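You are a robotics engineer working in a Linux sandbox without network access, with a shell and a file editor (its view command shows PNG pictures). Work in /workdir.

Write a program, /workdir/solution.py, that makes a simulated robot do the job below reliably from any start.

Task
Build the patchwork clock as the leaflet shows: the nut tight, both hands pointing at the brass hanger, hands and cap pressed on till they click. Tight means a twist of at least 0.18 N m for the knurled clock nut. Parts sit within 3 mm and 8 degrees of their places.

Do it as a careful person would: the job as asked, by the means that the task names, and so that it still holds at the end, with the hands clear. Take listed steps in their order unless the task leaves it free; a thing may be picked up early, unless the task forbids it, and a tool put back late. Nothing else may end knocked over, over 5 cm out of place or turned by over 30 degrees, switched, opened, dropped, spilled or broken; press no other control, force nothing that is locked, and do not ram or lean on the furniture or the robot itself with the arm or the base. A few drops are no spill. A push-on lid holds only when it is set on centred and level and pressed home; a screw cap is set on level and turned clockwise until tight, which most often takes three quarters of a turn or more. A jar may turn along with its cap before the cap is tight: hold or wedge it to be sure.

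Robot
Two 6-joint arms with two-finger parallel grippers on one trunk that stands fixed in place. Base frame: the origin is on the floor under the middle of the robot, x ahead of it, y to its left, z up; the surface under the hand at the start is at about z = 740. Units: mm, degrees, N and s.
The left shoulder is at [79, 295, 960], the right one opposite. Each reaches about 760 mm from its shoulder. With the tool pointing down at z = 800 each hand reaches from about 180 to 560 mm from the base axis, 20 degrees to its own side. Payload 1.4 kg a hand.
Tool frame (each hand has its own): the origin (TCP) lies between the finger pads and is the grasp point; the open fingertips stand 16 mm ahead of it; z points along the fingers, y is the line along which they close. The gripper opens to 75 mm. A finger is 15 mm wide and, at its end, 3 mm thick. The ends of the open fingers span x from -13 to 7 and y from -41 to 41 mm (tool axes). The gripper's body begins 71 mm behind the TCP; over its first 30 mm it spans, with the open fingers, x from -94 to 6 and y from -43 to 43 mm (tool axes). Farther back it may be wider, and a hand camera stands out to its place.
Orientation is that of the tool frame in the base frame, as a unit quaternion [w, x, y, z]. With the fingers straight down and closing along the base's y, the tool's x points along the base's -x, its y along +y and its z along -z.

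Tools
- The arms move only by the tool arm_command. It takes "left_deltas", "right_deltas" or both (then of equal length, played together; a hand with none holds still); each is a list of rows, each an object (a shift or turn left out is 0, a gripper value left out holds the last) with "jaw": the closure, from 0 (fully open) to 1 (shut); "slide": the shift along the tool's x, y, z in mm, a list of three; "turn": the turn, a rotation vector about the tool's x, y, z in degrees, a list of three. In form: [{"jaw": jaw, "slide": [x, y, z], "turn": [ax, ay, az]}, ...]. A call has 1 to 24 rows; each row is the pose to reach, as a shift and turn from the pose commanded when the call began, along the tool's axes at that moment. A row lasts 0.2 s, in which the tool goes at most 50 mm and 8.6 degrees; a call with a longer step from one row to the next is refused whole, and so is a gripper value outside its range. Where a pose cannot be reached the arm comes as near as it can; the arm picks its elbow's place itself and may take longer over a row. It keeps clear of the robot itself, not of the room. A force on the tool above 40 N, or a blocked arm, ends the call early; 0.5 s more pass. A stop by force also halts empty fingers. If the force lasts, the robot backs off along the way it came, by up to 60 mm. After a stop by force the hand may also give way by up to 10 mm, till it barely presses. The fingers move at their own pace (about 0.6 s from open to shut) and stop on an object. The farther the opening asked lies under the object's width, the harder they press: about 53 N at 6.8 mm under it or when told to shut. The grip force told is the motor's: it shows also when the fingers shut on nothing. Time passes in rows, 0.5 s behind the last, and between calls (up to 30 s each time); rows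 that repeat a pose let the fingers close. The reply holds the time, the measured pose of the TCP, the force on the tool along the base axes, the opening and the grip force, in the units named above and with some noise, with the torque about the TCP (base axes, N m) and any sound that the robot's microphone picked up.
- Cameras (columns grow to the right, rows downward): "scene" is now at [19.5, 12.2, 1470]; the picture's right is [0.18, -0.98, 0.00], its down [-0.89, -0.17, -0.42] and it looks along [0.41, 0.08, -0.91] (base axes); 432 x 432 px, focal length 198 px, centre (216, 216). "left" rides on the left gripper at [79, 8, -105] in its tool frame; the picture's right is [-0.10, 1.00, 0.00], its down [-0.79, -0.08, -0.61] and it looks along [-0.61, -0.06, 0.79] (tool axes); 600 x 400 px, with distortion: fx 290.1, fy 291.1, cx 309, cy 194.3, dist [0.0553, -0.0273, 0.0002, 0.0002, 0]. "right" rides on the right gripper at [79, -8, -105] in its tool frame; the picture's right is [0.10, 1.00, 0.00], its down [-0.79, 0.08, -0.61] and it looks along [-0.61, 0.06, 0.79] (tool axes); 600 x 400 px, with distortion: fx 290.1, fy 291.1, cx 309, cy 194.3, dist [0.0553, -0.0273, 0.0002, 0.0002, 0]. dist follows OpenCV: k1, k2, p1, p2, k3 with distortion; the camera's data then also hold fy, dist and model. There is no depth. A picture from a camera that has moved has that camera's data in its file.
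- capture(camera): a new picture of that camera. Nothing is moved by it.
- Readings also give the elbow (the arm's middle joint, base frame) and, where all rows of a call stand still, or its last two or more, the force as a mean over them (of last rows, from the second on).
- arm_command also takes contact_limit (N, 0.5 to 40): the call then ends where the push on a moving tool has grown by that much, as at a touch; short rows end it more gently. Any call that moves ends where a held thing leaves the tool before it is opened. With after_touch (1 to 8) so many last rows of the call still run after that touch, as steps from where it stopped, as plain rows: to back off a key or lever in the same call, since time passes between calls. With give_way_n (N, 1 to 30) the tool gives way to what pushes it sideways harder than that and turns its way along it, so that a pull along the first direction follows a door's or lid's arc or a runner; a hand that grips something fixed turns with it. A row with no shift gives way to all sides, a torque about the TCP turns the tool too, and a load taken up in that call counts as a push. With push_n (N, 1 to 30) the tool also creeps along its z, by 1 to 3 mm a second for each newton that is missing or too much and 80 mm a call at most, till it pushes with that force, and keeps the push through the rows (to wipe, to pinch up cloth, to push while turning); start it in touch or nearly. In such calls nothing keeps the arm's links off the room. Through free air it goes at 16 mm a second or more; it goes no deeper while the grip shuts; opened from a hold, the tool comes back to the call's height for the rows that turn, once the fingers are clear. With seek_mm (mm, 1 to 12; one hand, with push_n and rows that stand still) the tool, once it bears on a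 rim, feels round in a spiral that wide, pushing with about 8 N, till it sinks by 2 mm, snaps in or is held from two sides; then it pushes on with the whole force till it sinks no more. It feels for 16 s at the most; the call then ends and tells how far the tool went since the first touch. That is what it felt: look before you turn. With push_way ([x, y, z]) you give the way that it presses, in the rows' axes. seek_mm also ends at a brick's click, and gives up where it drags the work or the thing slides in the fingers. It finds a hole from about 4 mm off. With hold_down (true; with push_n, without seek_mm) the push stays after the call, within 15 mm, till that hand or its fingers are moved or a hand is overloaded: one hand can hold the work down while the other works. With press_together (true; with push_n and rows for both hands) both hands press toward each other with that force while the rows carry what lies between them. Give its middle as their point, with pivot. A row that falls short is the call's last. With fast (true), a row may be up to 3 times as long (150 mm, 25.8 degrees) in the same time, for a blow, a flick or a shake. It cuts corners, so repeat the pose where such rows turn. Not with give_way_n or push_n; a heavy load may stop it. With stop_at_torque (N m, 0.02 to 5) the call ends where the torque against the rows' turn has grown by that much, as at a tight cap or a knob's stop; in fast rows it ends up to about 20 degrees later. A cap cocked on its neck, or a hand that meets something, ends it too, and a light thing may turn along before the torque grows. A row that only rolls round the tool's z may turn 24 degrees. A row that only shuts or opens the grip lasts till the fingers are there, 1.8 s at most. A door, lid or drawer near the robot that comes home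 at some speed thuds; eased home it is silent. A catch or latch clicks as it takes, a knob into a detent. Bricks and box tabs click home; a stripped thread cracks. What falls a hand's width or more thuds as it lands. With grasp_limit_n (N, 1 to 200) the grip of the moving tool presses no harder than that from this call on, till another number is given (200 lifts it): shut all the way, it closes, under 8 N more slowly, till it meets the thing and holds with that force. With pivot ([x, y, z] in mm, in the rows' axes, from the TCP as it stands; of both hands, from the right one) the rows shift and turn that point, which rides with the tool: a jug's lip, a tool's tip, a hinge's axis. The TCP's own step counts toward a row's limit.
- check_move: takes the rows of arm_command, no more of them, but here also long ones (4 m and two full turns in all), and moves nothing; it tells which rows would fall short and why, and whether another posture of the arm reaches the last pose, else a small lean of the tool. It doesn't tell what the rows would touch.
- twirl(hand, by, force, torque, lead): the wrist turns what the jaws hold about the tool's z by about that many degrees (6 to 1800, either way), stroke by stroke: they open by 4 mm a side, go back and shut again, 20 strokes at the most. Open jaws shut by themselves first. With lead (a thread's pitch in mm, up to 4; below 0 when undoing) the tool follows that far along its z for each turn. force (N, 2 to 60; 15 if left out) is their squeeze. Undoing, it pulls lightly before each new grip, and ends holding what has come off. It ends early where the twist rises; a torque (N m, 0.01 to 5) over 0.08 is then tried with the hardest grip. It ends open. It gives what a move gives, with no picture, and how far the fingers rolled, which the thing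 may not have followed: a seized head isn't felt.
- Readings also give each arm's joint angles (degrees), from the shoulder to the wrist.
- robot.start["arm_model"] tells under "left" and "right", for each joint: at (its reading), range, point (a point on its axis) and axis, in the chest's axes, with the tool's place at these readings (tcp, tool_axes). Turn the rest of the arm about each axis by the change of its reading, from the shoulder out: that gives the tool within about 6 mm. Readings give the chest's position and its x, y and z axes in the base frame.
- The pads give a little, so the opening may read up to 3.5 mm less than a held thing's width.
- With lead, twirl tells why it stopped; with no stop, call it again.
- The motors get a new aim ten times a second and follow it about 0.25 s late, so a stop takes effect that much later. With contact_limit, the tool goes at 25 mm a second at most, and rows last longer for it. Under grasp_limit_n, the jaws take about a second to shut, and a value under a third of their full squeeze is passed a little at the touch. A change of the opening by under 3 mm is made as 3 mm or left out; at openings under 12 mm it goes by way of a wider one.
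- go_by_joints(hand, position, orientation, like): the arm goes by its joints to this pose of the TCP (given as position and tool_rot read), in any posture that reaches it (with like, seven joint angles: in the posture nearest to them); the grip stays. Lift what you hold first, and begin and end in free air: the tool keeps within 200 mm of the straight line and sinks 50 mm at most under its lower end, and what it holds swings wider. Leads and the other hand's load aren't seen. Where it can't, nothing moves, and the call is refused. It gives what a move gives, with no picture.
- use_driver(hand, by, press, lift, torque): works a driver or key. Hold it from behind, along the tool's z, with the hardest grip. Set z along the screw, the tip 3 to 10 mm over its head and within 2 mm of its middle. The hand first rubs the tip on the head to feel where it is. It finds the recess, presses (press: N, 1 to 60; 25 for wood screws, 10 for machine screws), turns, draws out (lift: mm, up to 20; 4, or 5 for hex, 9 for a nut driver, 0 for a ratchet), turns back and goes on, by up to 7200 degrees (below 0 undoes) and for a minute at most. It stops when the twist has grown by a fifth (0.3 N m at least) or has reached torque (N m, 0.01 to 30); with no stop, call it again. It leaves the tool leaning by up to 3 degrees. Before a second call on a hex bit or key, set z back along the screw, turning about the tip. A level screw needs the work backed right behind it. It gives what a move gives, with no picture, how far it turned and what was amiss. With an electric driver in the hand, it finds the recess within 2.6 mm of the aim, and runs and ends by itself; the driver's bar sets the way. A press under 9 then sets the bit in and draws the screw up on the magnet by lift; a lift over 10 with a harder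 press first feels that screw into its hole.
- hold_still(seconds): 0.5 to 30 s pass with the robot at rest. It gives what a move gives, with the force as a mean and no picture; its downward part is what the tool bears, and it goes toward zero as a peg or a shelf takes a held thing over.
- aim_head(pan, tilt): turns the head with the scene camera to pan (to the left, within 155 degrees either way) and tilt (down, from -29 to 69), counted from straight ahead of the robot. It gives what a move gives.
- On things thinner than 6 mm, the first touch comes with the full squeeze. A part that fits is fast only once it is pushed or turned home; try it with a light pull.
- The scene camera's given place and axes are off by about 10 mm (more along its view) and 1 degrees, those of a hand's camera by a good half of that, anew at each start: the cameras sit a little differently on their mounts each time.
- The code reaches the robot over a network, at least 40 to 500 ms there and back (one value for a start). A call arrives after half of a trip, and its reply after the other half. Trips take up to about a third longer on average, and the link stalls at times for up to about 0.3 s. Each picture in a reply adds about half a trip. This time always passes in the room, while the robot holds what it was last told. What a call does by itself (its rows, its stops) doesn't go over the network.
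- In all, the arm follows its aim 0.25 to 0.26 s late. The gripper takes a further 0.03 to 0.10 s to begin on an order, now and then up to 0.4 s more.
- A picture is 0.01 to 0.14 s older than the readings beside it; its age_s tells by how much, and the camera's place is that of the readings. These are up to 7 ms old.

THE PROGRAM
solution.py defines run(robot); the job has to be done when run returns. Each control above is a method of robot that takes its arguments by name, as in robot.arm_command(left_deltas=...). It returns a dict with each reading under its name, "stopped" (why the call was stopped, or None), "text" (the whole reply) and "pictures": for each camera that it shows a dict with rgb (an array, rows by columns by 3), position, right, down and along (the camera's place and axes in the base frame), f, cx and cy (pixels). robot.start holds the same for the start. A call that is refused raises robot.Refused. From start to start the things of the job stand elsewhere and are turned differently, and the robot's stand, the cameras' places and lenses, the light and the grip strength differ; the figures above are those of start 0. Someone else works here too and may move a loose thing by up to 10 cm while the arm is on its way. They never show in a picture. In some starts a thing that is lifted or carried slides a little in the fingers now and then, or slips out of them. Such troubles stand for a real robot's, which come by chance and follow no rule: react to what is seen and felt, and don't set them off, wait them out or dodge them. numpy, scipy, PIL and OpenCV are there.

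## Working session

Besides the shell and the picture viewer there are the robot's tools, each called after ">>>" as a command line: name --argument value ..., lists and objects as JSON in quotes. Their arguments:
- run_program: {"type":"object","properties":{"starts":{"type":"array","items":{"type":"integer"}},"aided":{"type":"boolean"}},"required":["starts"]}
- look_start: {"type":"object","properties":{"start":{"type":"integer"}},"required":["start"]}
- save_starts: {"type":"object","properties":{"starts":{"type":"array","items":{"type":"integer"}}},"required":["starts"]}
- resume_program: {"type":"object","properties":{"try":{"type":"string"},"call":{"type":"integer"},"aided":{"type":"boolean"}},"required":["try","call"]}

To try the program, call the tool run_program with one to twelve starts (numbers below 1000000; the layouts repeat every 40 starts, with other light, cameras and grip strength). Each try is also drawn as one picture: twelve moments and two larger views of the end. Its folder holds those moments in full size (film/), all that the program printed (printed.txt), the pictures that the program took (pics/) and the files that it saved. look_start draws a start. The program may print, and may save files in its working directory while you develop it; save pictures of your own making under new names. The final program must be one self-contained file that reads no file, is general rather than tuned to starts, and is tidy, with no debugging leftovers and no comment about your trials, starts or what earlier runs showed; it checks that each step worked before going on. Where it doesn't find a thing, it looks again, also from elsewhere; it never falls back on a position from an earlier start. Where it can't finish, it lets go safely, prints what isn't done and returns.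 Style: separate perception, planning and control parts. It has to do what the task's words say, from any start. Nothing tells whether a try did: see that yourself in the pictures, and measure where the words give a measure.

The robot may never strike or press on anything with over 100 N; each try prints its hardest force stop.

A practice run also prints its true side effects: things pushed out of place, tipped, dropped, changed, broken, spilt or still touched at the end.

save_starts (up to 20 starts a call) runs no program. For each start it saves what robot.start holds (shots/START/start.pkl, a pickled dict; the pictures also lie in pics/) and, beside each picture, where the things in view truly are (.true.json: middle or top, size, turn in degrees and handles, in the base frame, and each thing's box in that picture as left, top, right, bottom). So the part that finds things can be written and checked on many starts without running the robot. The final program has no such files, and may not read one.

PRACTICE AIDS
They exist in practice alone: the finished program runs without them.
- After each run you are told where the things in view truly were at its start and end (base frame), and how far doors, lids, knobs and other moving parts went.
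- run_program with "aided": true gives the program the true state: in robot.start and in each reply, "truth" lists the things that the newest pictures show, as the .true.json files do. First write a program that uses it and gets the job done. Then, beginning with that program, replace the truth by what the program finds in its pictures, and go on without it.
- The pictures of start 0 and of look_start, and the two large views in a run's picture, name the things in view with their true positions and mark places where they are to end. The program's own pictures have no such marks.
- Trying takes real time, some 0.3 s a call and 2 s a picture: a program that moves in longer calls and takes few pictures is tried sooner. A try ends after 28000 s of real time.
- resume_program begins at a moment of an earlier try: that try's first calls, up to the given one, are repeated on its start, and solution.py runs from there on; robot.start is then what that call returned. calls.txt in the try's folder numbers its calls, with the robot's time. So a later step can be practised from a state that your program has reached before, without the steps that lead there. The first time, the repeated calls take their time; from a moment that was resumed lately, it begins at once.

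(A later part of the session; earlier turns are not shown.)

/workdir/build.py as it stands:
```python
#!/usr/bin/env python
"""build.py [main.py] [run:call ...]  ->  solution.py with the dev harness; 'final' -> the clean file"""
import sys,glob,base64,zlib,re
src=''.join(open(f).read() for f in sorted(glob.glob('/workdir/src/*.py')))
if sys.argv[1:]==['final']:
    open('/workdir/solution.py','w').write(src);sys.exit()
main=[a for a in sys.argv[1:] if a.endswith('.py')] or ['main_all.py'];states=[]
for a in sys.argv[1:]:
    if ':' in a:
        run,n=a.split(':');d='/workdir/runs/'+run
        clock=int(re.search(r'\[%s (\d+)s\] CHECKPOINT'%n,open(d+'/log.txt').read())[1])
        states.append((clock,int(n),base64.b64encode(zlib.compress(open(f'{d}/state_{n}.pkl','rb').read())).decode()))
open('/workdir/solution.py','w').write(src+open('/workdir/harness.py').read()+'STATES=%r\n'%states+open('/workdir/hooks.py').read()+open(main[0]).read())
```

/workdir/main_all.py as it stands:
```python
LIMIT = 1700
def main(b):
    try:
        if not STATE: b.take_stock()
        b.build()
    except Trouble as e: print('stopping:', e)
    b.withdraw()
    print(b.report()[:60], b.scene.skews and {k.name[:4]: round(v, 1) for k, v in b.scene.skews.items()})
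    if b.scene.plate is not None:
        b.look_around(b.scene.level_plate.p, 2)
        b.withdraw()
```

```bash
cd /workdir && ls runs/049_start26/pics | grep png | sort -n | tr '\n' ' '; cat zoom.py; sed -n 330,620p src/d_planning.py
```

```text
000_left.png 000_right.png 000_scene.png 008_left.png 010_left.png 013_left.png 015_left.png 018_left.png 020_left.png 023_left.png 025_left.png 028_left.png 031_left.png 037_right.png 039_right.png 042_right.png 044_right.png 047_right.png 049_right.png 052_right.png 054_right.png 057_right.png 060_right.png 064_right.png 067_right.png 071_right.png 073_right.png 076_right.png 078_right.png 086_left.png 088_left.png 091_left.png 094_left.png 098_left.png 100_left.png 106_right.png 113_left.png 115_left.png 128_left.png 134_left.png 138_left.png 142_left.png 147_left.png 155_right.png 157_right.png 165_right.png 169_right.png 179_right.png 181_right.png 187_right.png 192_right.png 197_right.png 200_right.png 203_right.png 211_right.png 214_right.png 216_right.png 225_right.png 230_right.png 235_right.png 238_right.png 241_right.png 246_right.png 252_left.png 254_left.png 260_left.png 264_left.png 273_left.png 276_left.png 281_left.png 286_left.png 291_left.png 294_left.png 297_left.png 302_left.png 308_right.png 310_right.png 316_right.png 321_right.png 326_right.png 329_right.png 336_right.png 343_left.png 345_left.png 350_left.png 355_left.png 364_left.png 366_left.png 371_left.png 376_left.png 380_left.png 384_left.png 389_left.png 392_left.png 394_left.png 399_left.png 405_left.png 409_left.png 412_left.png 415_left.png 420_left.png 426_right.png 428_right.png 433_right.png 438_right.png 442_right.png 445_right.png 449_right.png 456_right.png 462_left.png 464_left.png 471_left.png 476_left.png 484_left.png 486_left.png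 491_left.png 497_left.png 501_left.png 504_left.png 509_left.png 515_right.png 517_right.png 523_right.png 528_right.png 540_left.png 542_left.png 547_left.png 553_left.png 557_left.png 560_left.png 563_left.png 568_left.png 573_right.png 575_right.png 581_right.png 585_right.png 589_right.png 592_right.png 595_right.png 598_right.png 601_right.png 606_right.png 615_left.png 617_left.png 620_left.png 626_right.png 628_right.png 630_right.png 637_left.png 639_left.png 645_left.png 650_left.png 654_left.png 657_left.png 660_left.png 663_left.png 666_left.png 670_left.png 673_left.png 677_left.png 680_left.png 685_left.png 691_left.png 693_left.png 696_left.png 701_right.png 704_right.png 706_right.png 708_right.png 710_right.png 730_left.png 732_left.png 734_left.png 739_right.png 741_right.png 743_right.png 748_left.png 750_left.png 753_left.png 756_left.png 758_left.png 761_left.png 767_right.png 769_right.png 771_right.png 775_left.png 777_left.png 780_left.png 782_left.png 784_left.png 787_left.png 790_left.png 792_left.png 796_left.png 801_right.png 803_right.png 805_right.png 810_left.png 812_left.png 814_left.png 816_left.png 818_left.png 830_left.png 832_left.png 835_left.png 837_left.png 839_left.png 842_left.png 848_right.png 850_right.png 856_left.png 858_left.png 860_left.png 878_left.png 880_left.png 883_left.png 888_right.png 890_right.png 892_right.png 897_left.png 899_left.png 902_left.png 904_left.png 906_left.png 909_left.png 912_left.png 914_left.png 917_left.png 923_right.png 925_right.png 927_right.png 931_left.png 933_left.png 935_left.png 938_left.png 940_left.png 943_left.png 947_left.png 949_left.png 951_left.png 955_right.png 957_right.png 959_right.png """zoom.py run:call[,call] ... [-l colour] : crops round the fingers, optionally with a likeness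 map"""
from dev import *
args=sys.argv[1:];col=None;box=(200,90,440,290)
if '-l' in args: i=args.index('-l');col=args[i+1];del args[i:i+2]
if '-b' in args: i=args.index('-b');box=eval(args[i+1]);del args[i:i+2]
ims=[];sc=400/(box[2]-box[0])
for a in args:
    run,ns=a.split(':');R=replies(run)
    for n in map(int,ns.split(',')):
        while not R[n].get('pictures'): n+=1
        b=state_before(run,max(n,min(checkpoints(run))));side=list(R[n]['pictures'])[0];v=view_of(b.arms[side=='right'],R[n])
        cut=lambda im:cv2.resize(np.ascontiguousarray(im[box[1]:box[3],box[0]:box[2]]),None,fx=sc,fy=sc,interpolation=cv2.INTER_CUBIC)
        im=cut((np.clip(v.rgb/1.3,0,1)**.7*255).astype(np.uint8)[...,::-1]);cv2.putText(im,f'{run[4:]} {n}',(3,14),0,.5,(0,0,255));ims.append(im)
        if col: ims.append(cut(np.dstack([(v.likeness(col)*255).astype(np.uint8)]*3)))
while len(ims)%4: ims.append(ims[0]*0)
cv2.imwrite('tmp/a.png',np.vstack([np.hstack(ims[k:k+4]) for k in range(0,len(ims),4)]))
    ends = distinct([end for end in ends if end.cost < ends[0].cost + 3], 3)
    starts = distinct([start for start in starts if start.arm is ends[0].arm], 2) + distinct(starts, 3)

    def awkwardness(spot, room):
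        return (sum(abs(flat_distance(spot, s.arm.kin.base) - 350) for s in (starts[-1], ends[0]))
                + 0.3 * flat_distance(spot, part.pose.p) - 3 * min(room, 45))

    best = None
    for count, (spot, _) in enumerate(sorted(scene.free_spots(part), key=lambda s: awkwardness(*s))[:150]):
        if best and count > 10:
            break
        poses = [pose for yaw in range(0, 360, 20) for pose in [kind.centred(level_pose(spot, yaw))]
                 if flat_distance(pose.p, part.pose.p) > 15 or abs(wrap(yaw - part.pose.yaw)) > 25 and not kind.is_round]
        for group in [poses] if kind.is_round else [[pose] for pose in poses]:
            downs, ups = ([(Stance(scene, s.arm, kind, pose, s.grip), s) for s in side for pose in group]
                          for side in (starts, ends))
            downs, ups = ([(here.cost + there.cost, here, there) for here, there in side
                           if here.cost < np.inf and here.is_clear(heights, here.grip.opening)]
                          for side in (downs, ups))
            if downs and ups:
                (down_cost, down, start), (up_cost, _, _) = (min(side, key=lambda o: o[0]) for side in (downs, ups))
                if best is None or down_cost + 2 * up_cost < best.cost:
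                    best = Plan(part, start, down, None, down_cost + 2 * up_cost)
    return best


def plan_righting(scene, part, starts, reserved=()):
    """Where to set down a part that lies anyhow, turned as near to upright as the hand can lean."""
    kind, heights = part.kind, Heights(scene.solids([part]), 8)
    options = [(start.cost + 0.25 * abs(lean) + 0.4 * tilt + 0.6 * max(tilt - 35, 0), index, lean)
               for index, start in enumerate(starts) for lean in range(-35, 41, 5)
               for tilt in [abs(wrap(start.grip.lean - lean))]]
    spots = scene.free_spots(part, reserved)
    for cost, index, lean in sorted(options)[:40]:
        start = starts[index]
        arm, grip = start.arm, start.grip
        turned = Pose(R=rot_y(-lean) @ TOOL_DOWN @ grip.tool.R.T)
        pads = (turned @ grip.tool)(np.vstack(finger_points(PAD_OUTLINE, grip.span)))
        turned = turned.raised(-np.vstack([pads, *kind.at(turned)])[:, 2].min())
        spots.sort(key=lambda s: abs(flat_distance(s[0], arm.kin.base) - 330) + 0.3 * flat_distance(s[0], part.pose.p)
                   - 3 * min(s[1], 45))
        poses = [kind.centred(level_pose(spot, yaw) @ turned) for spot, _ in spots[:12] for yaw in range(0, 360, 30)]
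        downs = stances(scene, [arm], kind, poses, [grip], heights)
        if downs:
            return Plan(part, start, downs[0], None, cost)
    return None


def plan_clearing(scene, arms, part):
    """A carry that takes away a neighbour which keeps the hand from a part."""
    near = [other for other in scene.loose if other is not part and flat_distance(other.pose.p, part.pose.p) < 190]
    for others in [[other] for other in near] + list(itertools.combinations(near, 2)):
        for stance in pick_stances(scene, arms, part, others)[:1]:
            return plan_righting(scene, others[0], pick_stances(scene, arms, others[0]), [stance.tool(PALM.mean(0))])
    return None


def plan_carry(scene, arms, parts, seats):
    """The next carry for these alike parts and their free seats; None if there is no way."""
    starts = {part: pick_stances(scene, arms, part) for part in parts}
    for part in parts:
        if not starts[part]:
            plan = plan_clearing(scene, arms, part)
        else:
            plan = None if part.on_table else plan_righting(scene, part, starts[part])
        if plan:
            return plan
    parts = [part for part in parts if part.on_table]
    if not parts:
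        return None
    ends = {seat: seat_stances(scene, arms, parts[0].kind, seat) for seat in seats}
    options = []
    for part in filter(starts.get, parts):
        for seat in filter(ends.get, seats):
            relay_cost = starts[part][0].cost + 2 * ends[seat][0].cost + RELAY_COST
            options.append((relay_cost - 2 * ends[seat][0].cost, part, seat, None))
            pair = best_pair(starts[part], ends[seat])
            if pair:
                options.append((pair[0].cost + 2 * (pair[1].cost - ends[seat][0].cost), part, seat, pair))

    def with_the_rest(option):
        rest = [other[0] for other in options if other[1] is not option[1] and other[2] is not option[2]]
        return 1.01 * option[0] + min(rest, default=0)

    for cost, part, seat, pair in sorted(options, key=with_the_rest):
        plan = Plan(part, *pair, seat, cost) if pair else plan_relay(scene, part, starts[part], ends[seat])
        if plan:
            return plan
    return next(filter(None, (plan_righting(scene, part, starts[part]) for part in parts)), None)


def plan_shift(scene, arms):
    """A better place for a plate that is hard to reach or crowds a part, and the parts to clear away first."""
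    now = scene.level_plate
    parts = [(part, np.vstack(part.kind.at(part.pose))[:, :2]) for part in scene.loose if part.on_table]
    hanger = now.R[:2, 0] * 108

    def crowded(place, gap):
        return [part for part, points in parts
                if np.linalg.norm(points - place, axis=1).min() < PLATE_RADIUS + gap
                or np.linalg.norm(points - place - hanger, axis=1).min() < 12 + gap]

    stuck, petals_left = crowded(now.p[:2], 2), scene.unfinished()[0].is_petal

    def cost(place, gap=12):
        stretch = min(flat_distance(place, arm.kin.base) for arm in arms) - PRESS_REACH
        remoteness = max(place[0] - 470, 320 - place[0], abs(place[1]) - 250, 0 if petals_left else stretch, 0)
        crowding = sum(60 + 3 * max(PLATE_RADIUS - flat_distance(place, part.pose.p), 0) if part in stuck else 25
                       for part in crowded(place, gap))
        return remoteness + crowding + 0.15 * flat_distance(place, now.p)

    if cost(now.p[:2], 2) < 22:
        return None, []
    best = min((now.p[:2] + [x, y] for x in range(-120, 81, 5) for y in range(-160, 161, 10) if np.hypot(x, y) >= 20),
               key=cost)
    if cost(best) > cost(now.p[:2], 2) - 15:
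        return None, []
    return np.r_[best, FACE_HEIGHT], [part for part in crowded(best, 12) if part not in stuck]


def plan_slide(scene, arms, place):
    """The stance from which the plate can be slid to a place, held by its shaft or by the medallion on it."""
    span, tips = (2 * SHAFT_STEPS[-1][0], 18.0) if scene.free_seats(MEDALLION) else (2 * MEDALLION.radius, 15.0)
    heights, options = Heights([solid for kind, seat in scene.built if kind.is_hand
                                for solid in kind.at(scene.level_plate @ seat)], 2), []
    for arm, lean, pose in itertools.product(arms, range(-20, 41, 10), turns_of(NUT, scene.level_plate, 30)):
        grip = Grip(((0, 0), 90, span), lean, tips)
        pair = [Stance(scene, arm, NUT, at, grip) for at in (pose, Pose(place, pose.R))]
        if pair[0].is_clear(heights, grip.opening):
            options.append((pair[0].cost + pair[1].cost, pair[0]))
    cost, start = min(options, key=lambda option: option[0])
    return start if cost < np.inf else None


def plan_pull(scene, arms, part):
    """An arm, its pose with the shut fingertips on a part that is too far out to grip, and the shift to draw that in.

    Rolled onto its side, the hand can lean out farther than it does to grip. The tips hook over the far edge if they can.
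    """
    kind, place, options = part.kind, part.pose.p, []
    cloud, maps = gripper_cloud(0), [Heights(scene.solids([part]), margin) for margin in (4, 14)]
    arms = [arm for arm in arms if part.on_table and flat_distance(place, arm.kin.base) > 560]
    for arm, lean, roll, swing in itertools.product(arms, (45, 50, 55, 60), range(-110, 111, 10), range(-40, 41, 20)):
        out = rot_z(bearing(place - arm.kin.base) + swing)
        R, shift = out @ rot_y(-lean) @ rot_z(roll) @ TOOL_DOWN, -70 * out[:, 0]
        if flat_distance(place + shift, scene.plate.p) < PLATE_RADIUS + kind.radius + 5:
            continue
        for beyond in ((kind.solids[0] @ part.pose.R.T @ out[:, 0]).max() + 5, 3):
            tool = Pose(place + beyond * out[:, 0] + UP * kind.height - R @ FINGERTIP, R)
            q = arm.kin.inverse(tool)
            if min(arm.kin.margin(q), arm.kin.margin(arm.kin.inverse(tool.raised(16)))) > 4:
                swept, body = np.vstack([tool(cloud) + share * shift for share in (0, 0.5, 1)]), tool(BODY_CLOUD)
                clear, roomy = (heights.clearance(swept) > 4 for heights in maps)
                repeats = sum(np.linalg.norm(tool.step_to(other)) < 30 for other in scene.pulls)
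                cost = (overhang(scene, arm.kin, q, place) + 0.5 * lean + 0.2 * abs(swing) + 25 * (beyond == 3) - 10 * roomy
                        + 0.1 * body[:, 0].max() - 0.5 * min(body[:, 2].min(), TABLE_HEIGHT + 35) + 15 * repeats)
                options += [(cost, (arm, tool, shift))] if clear else []
    return min(options, key=lambda option: option[0])[1] if options else None


def plan_press(scene, arms, kind):
    """The stance in which both fingertips stand on top of a part on the shaft, on either side of the shaft."""
    def cost(stance):
        command = stance.q + stance.arm.wind_up(FINGERTIP, -HARDEST_PUSH * UP, q=stance.q)
        return stance.cost + abs(stance.grip.lean) + 0.5 * max(10 - body_clearance(stance.arm.kin, command), 0)

    span = 2.0 if kind is CAP else 2 * kind.hole + 3
    grips = [Grip(((0, 0), 90, span), lean, kind.height) for lean in (-5, 0, 5, 10)]
    found = stances(scene, arms, kind, turns_of(NUT, scene.level_plate @ SEATS[kind][0]), grips,
                    Heights([s for part in scene.loose for s in part.kind.at(part.pose)], 3), span)
    return min(found, key=cost, default=None)


def plan_strokes(scene, arms):
    """The stance from which the nut can be turned clockwise the farthest, and by how many degrees."""
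    heights, best = Heights(scene.solids(bare=True), 1), (-np.inf, None, 0)
    seat = scene.level_plate.raised(NUT_GRIP_HEIGHT)
    for arm, grip in itertools.product(arms, GRIPS[NUT]):
        ring = [Stance(scene, arm, NUT, seat @ level_pose([0, 0, 0], -yaw), grip) for yaw in range(0, 360, 10)]
        good = [s.cost < 25 and s.cramp < 8 and arm.kin.margin(s.q) > 9 and s.is_clear(heights, 40) for s in ring]
        for first in np.flatnonzero(good):
            run = [ring[first]]
            while len(run) < 19 and good[(first + len(run)) % 36]:
                if abs(ring[(first + len(run)) % 36].q - run[-1].q).max() > 25:
                    break
                run.append(ring[(first + len(run)) % 36])
            worth = 10 * len(run) - 2 * abs(grip.lean) - 2 * np.mean([stance.cost for stance in run])
            if worth > best[0] and len(run) > 3:
                best = (worth, run[0], 10 * (len(run) - 1))
    return best[1:]


class Search:
    """Where a seat's mouth may truly lie around the place at which it is seen, given the strokes that missed it.

    clearance: by how much the mouth is wider than what goes into it, a side; span: how far out the strokes end;
    play: how far from the mouth the part can get, where a thinner piece of the shaft is already in its hole.
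    """

    def __init__(self, clearance, span, play=None):
        steps = np.linspace(-3, 3, 41)
        self.spots = np.array([[x, y] for x in steps for y in steps])
        self.clearance, self.span, self.play = clearance, span, play
        self.odds = 1 / (1 + np.square(self.spots).sum(1) / 1.5) ** 3
        self.middle = np.zeros(3)                       # the strokes end on a circle around this
        self.pull = 1.2                                 # the friction (N) that a stroke has to overcome
        self.start = self.end = None

    def passed(self, start, end):
        """How surely a stroke finds the mouth, for each place where it may lie."""
        stroke = (end - start)[:2]
        along = np.clip((self.spots - start[:2]) @ stroke / (stroke @ stroke + 1e-6), 0, 1)
        return ramp(self.clearance - np.linalg.norm(start[:2] + np.outer(along, stroke) - self.spots, axis=1), 0, 0.8)

    def mind_wall(self, here, way, shortfall):
        """The mouth lies within the play, and likely that far back if the stroke was cut short."""
        ahead = self.spots - here[:2]
        self.odds *= 1 - 0.7 * ramp(np.linalg.norm(ahead, axis=1), self.play + 0.4, 0.6)
        self.odds *= 1 - 0.65 * ramp(shortfall, 1.0, 0.8) * ramp(ahead @ way, -0.4 * self.play, 0.8)
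        self.middle[:2] = self.odds @ self.spots / self.odds.sum()

    def next_stroke(self, here, handy):
        """The best shift from where the last stroke has ended; strokes along the handy way go the truest."""
        def promise(end):
            stroke = (end - here)[:2]
            return (self.odds @ self.passed(here, end)) * (1 + abs(stroke @ handy[:2]) / (np.linalg.norm(stroke) + 1))

        if self.start is not None:
            self.odds *= 1 - 0.75 * self.passed(self.start, here)
            way = unit((self.end - self.start)[:2])
            shortfall = (self.end - here)[:2] @ way
            self.pull = np.clip(self.pull + 0.15 * shortfall, 0.4, 2.6)
            if self.play:
                self.mind_wall(here, way, shortfall)
        ends = (self.middle + self.span * rot_z(angle)[:, 0] for angle in range(0, 360, 8))
        self.start, self.end = here, max(ends, key=promise)
        return (self.end - here)[:2]


def view_poses(scene, arm, target, distances, count):
    """Tool poses, with their joints, from which a point shows in the free upper part of the picture.

    For each distance, so many of those that look down on it the most steeply.
    """
    kin, chosen = arm.kin, []
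    for distance in distances:
        found = []
        for lean, roll, aside, sight in itertools.product(range(-20, 51, 10), range(-90, 91, 30), range(-40, 41, 20),
                                                          SIGHT_LINES):
            R = rot_z(bearing(target - kin.base)) @ rot_x(aside) @ rot_y(-lean) @ rot_z(roll) @ TOOL_DOWN
            tool = Pose(target - R @ (distance * sight + arm.mount.p), R)
            slant = np.degrees(np.arccos(-R[2] @ sight))
            if slant > 60 or tool.p[2] < 865 or not 190 < tool.p[0] < scene.safe_x or kin.sign * tool.p[1] > 90:
                continue
            q = kin.inverse(tool)
            if kin.margin(q) > 8 and body_clearance(kin, q) > 25 and sideways(kin, q) < scene.safe_y(kin):
                screened = screening(tool(arm.mount.p), target - [30, 0, 0])
                found.append((slant + 0.25 * abs(roll) + 0.3 * abs(aside) + 80 * abs(sight[1]) + screened, tool, q))
        chosen += [(tool, q) for _, tool, q in sorted(found, key=lambda f: f[0])[:count]]
    return chosen


def varied(poses, count, trait):
    """Of (tool, joints) pairs, the first and those that differ the most from it and from each other in a trait."""
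    chosen = poses[:1]
    while len(chosen) < min(count, len(poses)):
        chosen.append(max(poses, key=lambda pose: min(np.linalg.norm(trait(*pose) - trait(*c)) for c in chosen)))
    return [tool for tool, _ in sorted(chosen, key=lambda pose: pose[1][5])]


def air_path(scene, arm, goal, load):
    """Joint waypoints to a tool pose that keep the gripper and the points of its load over everything, and inboard."""
    kin, start = arm.kin, arm.tool
    corners = [start, goal]
    if flat_distance(start.p, goal.p) > 110 or min(start.p[0], goal.p[0]) < 235:
        corners[1:1] = [pose.shifted([np.clip(x, 300, scene.safe_x) - x, 0, 0])
                        for pose, x in ((pose, pose(FINGERTIP)[0]) for pose in (start, goal))]
    joints = [arm.q] + [kin.nearest(pose, FINGERTIP) for pose in corners[1:]]
    poses = []
    for a, b, qa, qb in zip(corners, corners[1:], joints, joints[1:]):
        steps = int(max(np.linalg.norm(a.p - b.p) / 20, abs(qb - qa).max() / 6)) + 1
        for share in np.linspace(0, 1, steps + 1)[bool(poses):]:
            pose = kin.forward(qa + (qb - qa) * share)
            poses.append(pose.shifted(a(FINGERTIP) + (b(FINGERTIP) - a(FINGERTIP)) * share - pose(FINGERTIP)))
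    limit = max(scene.safe_y(kin), sideways(kin, joints[0]), sideways(kin, joints[-1]))
    poses = [pose.shifted([0, kin.sign * max(sideways(kin, kin.nearest(pose, FINGERTIP)) - limit, 0), 0]) for pose in poses]
    heights = Heights(scene.solids(), 22)
    cloud = np.vstack([gripper_cloud(arm.opening), *load])
    need = np.array([max(14 - heights.clearance(pose(cloud)), 0) for pose in poses])
    apart = abs(np.subtract.outer(np.arange(len(poses)), np.arange(len(poses))))
    lift = np.maximum(need - 12 * np.maximum(apart - 2, 0), 0).max(1)
```

```bash
cd /workdir && cat > cm.py <<'E'
"""cm.py RUN_startN n,n,n [box] : crops of a clean run's pictures"""
import sys,glob,cv2,numpy as np
run,ns=sys.argv[1],sys.argv[2].split(',');box=eval(sys.argv[3]) if len(sys.argv)>3 else (150,0,480,300)
ims=[]
for n in ns:
    f=glob.glob(f'runs/{run}/pics/{int(n):03d}_*.png')[0];im=cv2.imread(f)[box[1]:box[3],box[0]:box[2]]
    im=cv2.resize(im,None,fx=440/im.shape[1],fy=440/im.shape[1],interpolation=cv2.INTER_CUBIC);cv2.putText(im,n,(3,16),0,.6,(0,0,255),2);ims.append(im)
while len(ims)%4: ims.append(ims[0]*0)
cv2.imwrite('tmp/a.png',np.vstack([np.hstack(ims[k:k+4]) for k in range(0,len(ims),4)]))
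E
python cm.py 049_start26 654,657,660,663,666,670,673,677,680,685,691,693 "(190,70,450,320)"
```

```text
(no output)
```

View /workdir/tmp/a.png

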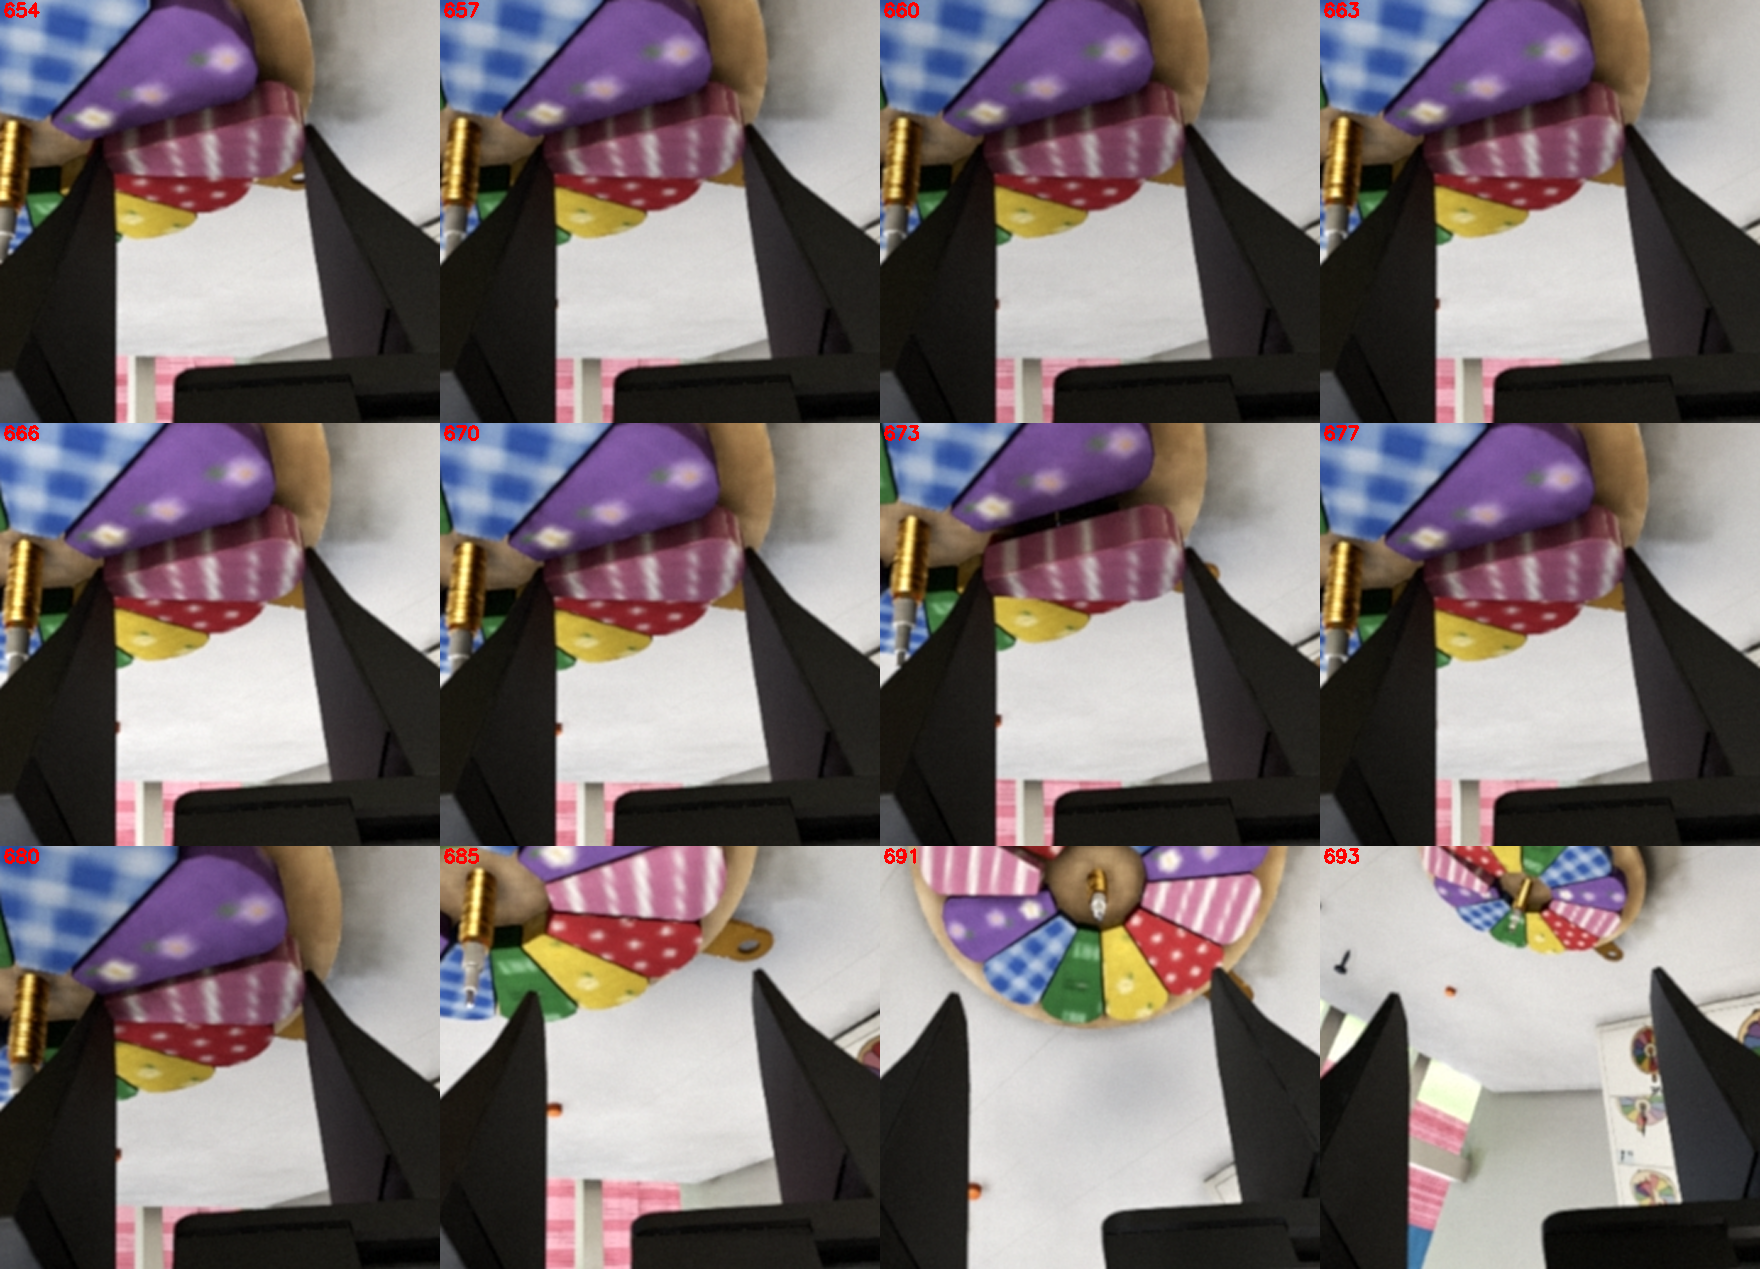

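```bash
cd /workdir && python cm.py 049_start26 585,589,592,595,598,601,606,615,617,620,701,704,706,708,710,730 "(130,0,480,320)"
```

```text
(no output)
```

View /workdir/tmp/a.png

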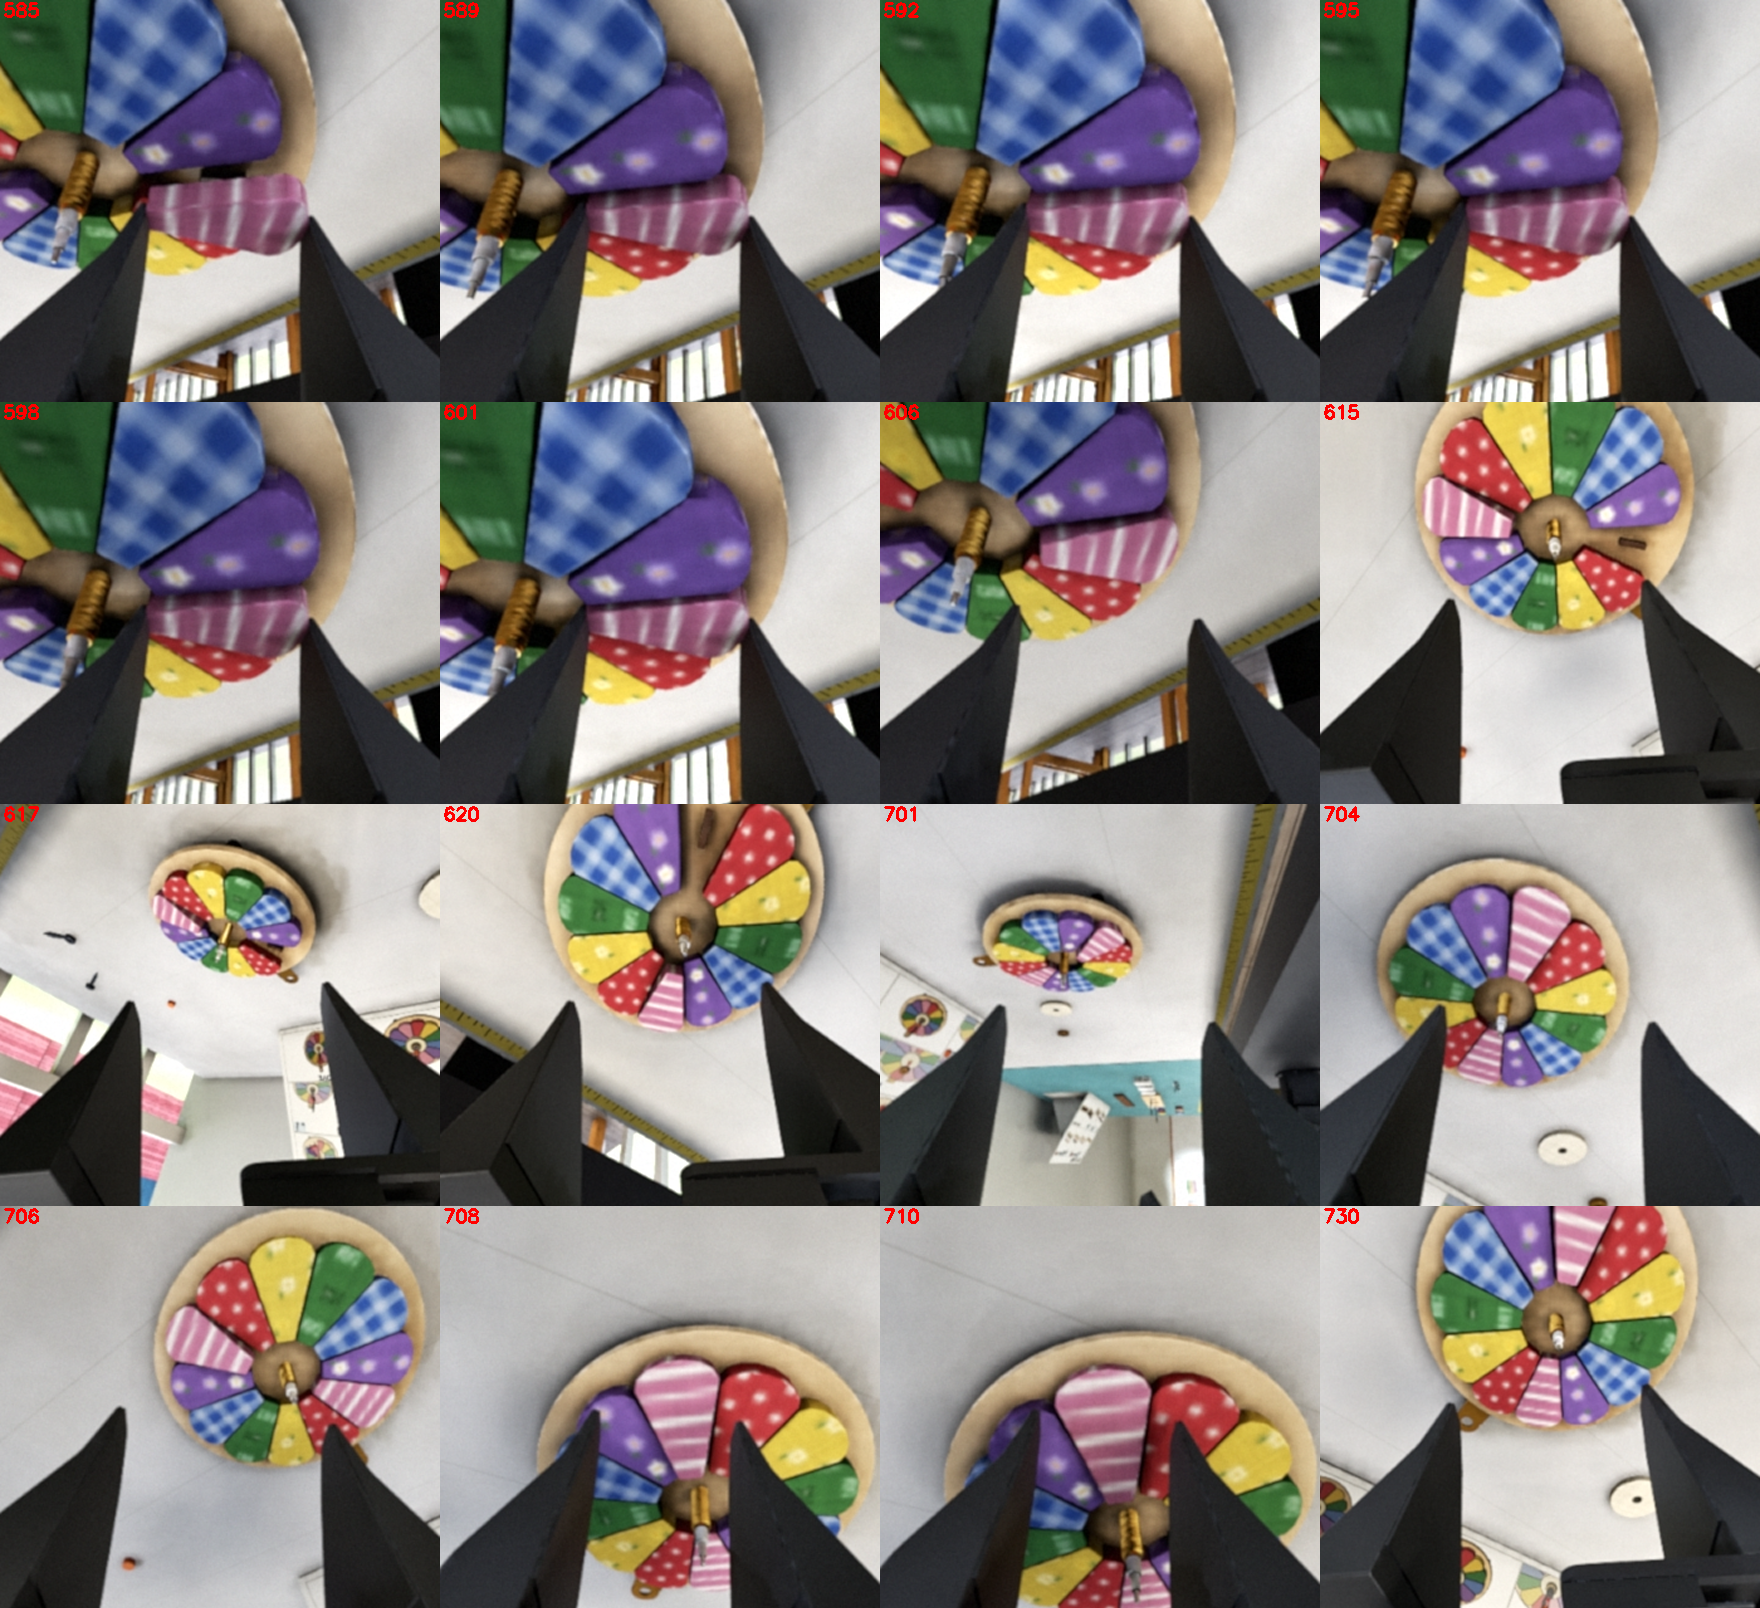

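```bash
cd /workdir && sed 's/^LIMIT = 1700/LIMIT = 770/' main_all.py > main_770.py && ./build.py main_770.py && cat harness.py | head -90
```

```text
# ======================================================================== DEV HARNESS
import pickle, io, base64, time, functools, traceback, re, os, zlib
np.set_printoptions(precision=2, suppress=True, linewidth=220)
LOGF = None
def log(*a):
    global LOGF
    if LOGF is None: LOGF = open('log.txt', 'w')
    print(f'[{SPY.n} {SPY.clock:.0f}s]', *a, file=LOGF); LOGF.flush()
class Spy:
    def __init__(s, robot, n=0):
        s.truth = []; s.limit = globals().get('LIMIT', 1300)
        s.robot, s.start, s.Refused, s.n, s.pics, s.clock = robot, robot.start, robot.Refused, n, 0, 0
        s.f = open('replies.pkl', 'wb'); s.keep(('start', {}, robot.start)); s.last = robot.start
    def keep(s, item):
        name, kw, r = item
        r = dict(r); r['pictures'] = {c: {**p, 'rgb': cv2.imencode('.png', p['rgb'], [cv2.IMWRITE_PNG_COMPRESSION, 1])[1]} for c, p in r.get('pictures', {}).items()}
        pickle.dump((s.n, name, kw, r), s.f); s.f.flush()
    def __getattr__(s, name):
        f = getattr(s.robot, name)
        def call(**kw):
            if s.n > s.limit: raise RuntimeError('call limit')
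            try: r = f(**kw)
            except s.Refused as e:
                log('REFUSED', name, e); raise
            s.n += 1; s.clock = r.get('clock', s.clock); s.keep((name, kw, r)); s.last = r
            if r.get('truth'): s.truth = r['truth']
            extra = [l for l in r['text'].splitlines() if not re.match(r'^(clock|left_|right_|chest|head pan|stops so far|pictures?\b|\w+ joints allow)', l.strip()) and l.strip()]
            if name != 'capture' and (extra or r['stopped']): log('  TEXT', name, r['stopped'], ' | '.join(extra)[:400])
            return r
        return call
def _shared():
    d = {}
    for i, k in enumerate(KINDS):
        d['K%d' % i] = k
        for j, g in enumerate(GRIPS[k]): d['G%d_%d' % (i, j)] = g
        for j, g in enumerate(PINCHES[k]): d['P%d_%d' % (i, j)] = g
    for i, s in enumerate(PETAL_SEATS): d['S%d' % i] = s
    for k, s in globals().get('SEATS', {}).items():
        for j, t in enumerate(s):
            if not k.is_petal: d['T%s%d' % (k.name, j)] = t
    return d
def dump_state(b):
    ids = {id(v): k for k, v in _shared().items() if k[0] not in 'GP'}; ids[id(SPY)] = 'robot'
    for k, v in globals().items():
        if isinstance(v, type) and v.__module__ == Pose.__module__: ids[id(v)] = 'C' + k
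    class P(pickle.Pickler):
        def persistent_id(s, o): return ids.get(id(o))
    f = io.BytesIO(); P(f, 2).dump(b); return f.getvalue()
def load_state(data, robot=None):
    d = _shared(); d['robot'] = robot
    class U(pickle.Unpickler):
        def persistent_load(s, k): return globals()[k[1:]] if k[0] == 'C' else d.get(k, GRIPS[PETALS[0]][0])
    b = U(io.BytesIO(data)).load()
    for k, v in vars(Scene()).items(): vars(b.scene).setdefault(k, v)
    vars(b).setdefault('in_doubt', False)
    if b.scene.spread.shape[1] == 2: b.scene.spread = np.c_[b.scene.spread[2:], np.full(len(b.scene.spread[2:]), 740.)]
    for a in b.arms: vars(a.kin).setdefault('foot', Pose())
    return b
def checkpoint(b, tag=''):
    open('state_%d.pkl' % SPY.n, 'wb').write(dump_state(b)); log('CHECKPOINT', SPY.n, tag)
def wrap_(owner, name, before=None, after=None):
    g = globals(); f = g.get(name) if owner is None else getattr(g.get(owner), name, None)
    if f is None: return
    @functools.wraps(f)
    def w(*a, **k):
        c = before(*a, **k) if before else None
        try: r = f(*a, **k)
        except Trouble as e:
            if not getattr(e, 'told', 0): e.told = 1; log('TROUBLE in', name, e)
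            raise
        if after: after(r, c, *a, **k)
        return r
    if owner is None: g[name] = w
    else: setattr(g[owner], name, w)
def pz(p): return f'{p.p} rv{to_rotvec(p.R)}'
def fz(f): return f'ag {f.agreement:.2f} n {f.points} vis {f.visible:.2f}'
def install():
    for line in HOOKS: line()
HOOKS = []
```

>>> run_program --starts '[26,29]' --aided true

```text
start 26: the program ran to its end; ended at 1686 s after 771 calls; force stops 0; side effects: none; picture: runs/050_start26/film.png
truly, at the start (base frame, mm): clock back plate middle [395.0, 25.0, 777.0], turned -90.0 degrees; red fabric petal middle [227.0, 52.0, 746.0], turned -134.0 degrees; yellow fabric petal middle [271.0, 226.0, 746.0], turned 10.0 degrees; green fabric petal middle [461.0, -355.0, 746.0], turned -58.0 degrees; blue fabric petal middle [364.0, 334.0, 746.0], turned -106.0 degrees; purple fabric petal middle [220.0, -75.0, 746.0], turned 83.0 degrees; pink fabric petal middle [388.0, -162.0, 746.0], turned 54.0 degrees; red fabric petal middle [554.0, 103.0, 746.0], turned 123.0 degrees; yellow fabric petal middle [551.0, -111.0, 746.0], turned 7.0 degrees; green fabric petal middle [254.0, 385.0, 746.0], turned -132.0 degrees; blue fabric petal middle [391.0, -481.0, 746.0], turned -12.0 degrees; purple fabric petal middle [214.0, -174.0, 746.0], turned -174.0 degrees; pink fabric petal middle [510.0, 470.0, 746.0], turned -3.0 degrees; centre medallion middle [459.0, 221.0, 744.0], turned 16.0 degrees; knurled clock nut middle [488.0, 348.0, 744.0], turned 93.0 degrees; short hour hand middle [281.0, -284.0, 743.0], turned 143.0 degrees
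truly, at the end (base frame, mm): clock back plate middle [372.0, 38.0, 777.0], turned -93.0 degrees; red fabric petal middle [410.0, 37.0, 770.0], turned -92.0 degrees; yellow fabric petal middle [402.0, 11.0, 770.0], turned -123.0 degrees; green fabric petal middle [333.0, 86.0, 770.0], turned 27.0 degrees; blue fabric petal middle [355.0, -14.0, 770.0], turned 177.0 degrees; purple fabric petal middle [329.0, -5.0, 770.0], turned 148.0 degrees; pink fabric petal middle [310.0, 15.0, 770.0], turned 117.0 degrees; red fabric petal middle [304.0, 42.0, 770.0], turned 89.0 degrees; yellow fabric petal middle [312.0, 68.0, 770.0], turned 58.0 degrees; green fabric petal middle [381.0, -8.0, 770.0], turned -153.0 degrees; blue fabric petal middle [360.0, 92.0, 770.0], turned -3.0 degrees; purple fabric petal middle [386.0, 84.0, 770.0], turned -32.0 degrees; pink fabric petal middle [404.0, 64.0, 770.0], turned -63.0 degrees; centre medallion middle [358.0, 40.0, 780.0], turned 58.0 degrees; knurled clock nut middle [488.0, 348.0, 744.0], turned 93.0 degrees; short hour hand middle [281.0, -284.0, 743.0], turned 143.0 degrees
the pink petal does not go onto its rib; trying again
s": deltas}, **options)
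  File "solution.py", line 2846, in call
    if s.n > s.limit: raise RuntimeError('call limit')
                      ^^^^^^^^^^^^^^^^^^^^^^^^^^^^^^^^
RuntimeError: call limit

calls 771 clock 1685.6 cpu 99

start 29: the program ran to its end; ended at 1737 s after 771 calls; force stops 0; side effects: dp centre is still touched; picture: runs/050_start29/film.png
truly, at the start (base frame, mm): clock back plate middle [395.0, 36.0, 777.0], turned 100.0 degrees; red fabric petal middle [598.0, -270.0, 746.0], turned 135.0 degrees; yellow fabric petal middle [320.0, 424.0, 746.0], turned -17.0 degrees; green fabric petal middle [270.0, -234.0, 746.0], turned -180.0 degrees; blue fabric petal middle [460.0, 406.0, 746.0], turned 64.0 degrees; purple fabric petal middle [210.0, 98.0, 746.0], turned 39.0 degrees; pink fabric petal middle [372.0, -264.0, 746.0], turned -1.0 degrees; red fabric petal middle [268.0, 336.0, 746.0], turned -83.0 degrees; yellow fabric petal middle [484.0, -130.0, 746.0], turned -17.0 degrees; green fabric petal middle [236.0, 413.0, 746.0], turned 95.0 degrees; blue fabric petal middle [432.0, -339.0, 746.0], turned -108.0 degrees; purple fabric petal middle [312.0, -125.0, 746.0], turned 67.0 degrees; pink fabric petal middle [335.0, 237.0, 746.0], turned -66.0 degrees; centre medallion middle [544.0, 230.0, 744.0], turned 113.0 degrees; knurled clock nut middle [445.0, 292.0, 744.0], turned -111.0 degrees; short hour hand middle [201.0, -307.0, 743.0], turned -169.0 degrees
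truly, at the end (base frame, mm): clock back plate middle [357.0, 150.0, 777.0], turned 83.0 degrees; red fabric petal middle [424.0, 142.0, 770.0], turned -95.0 degrees; yellow fabric petal middle [414.0, 117.0, 770.0], turned -126.0 degrees; green fabric petal middle [393.0, 100.0, 770.0], turned -157.0 degrees; blue fabric petal middle [378.0, 202.0, 770.0], turned -7.0 degrees; purple fabric petal middle [403.0, 191.0, 770.0], turned -37.0 degrees; pink fabric petal middle [322.0, 127.0, 770.0], turned 114.0 degrees; red fabric petal middle [319.0, 155.0, 770.0], turned 84.0 degrees; yellow fabric petal middle [329.0, 180.0, 770.0], turned 53.0 degrees; green fabric petal middle [350.0, 198.0, 770.0], turned 23.0 degrees; blue fabric petal middle [366.0, 95.0, 770.0], turned 173.0 degrees; purple fabric petal middle [340.0, 106.0, 770.0], turned 143.0 degrees; pink fabric petal middle [421.0, 170.0, 770.0], turned -67.0 degrees; centre medallion middle [373.0, 149.0, 836.0], turned -180.0 degrees; knurled clock nut middle [445.0, 292.0, 744.0], turned -111.0 degrees; short hour hand middle [201.0, -307.0, 743.0], turned -169.0 degrees
the hour hand is nowhere to be seen; trying again
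pture(camera=self.side)
  File "solution.py", line 2846, in call
    if s.n > s.limit: raise RuntimeError('call limit')
                      ^^^^^^^^^^^^^^^^^^^^^^^^^^^^^^^^
RuntimeError: call limit

calls 771 clock 1736.5 cpu 173
```

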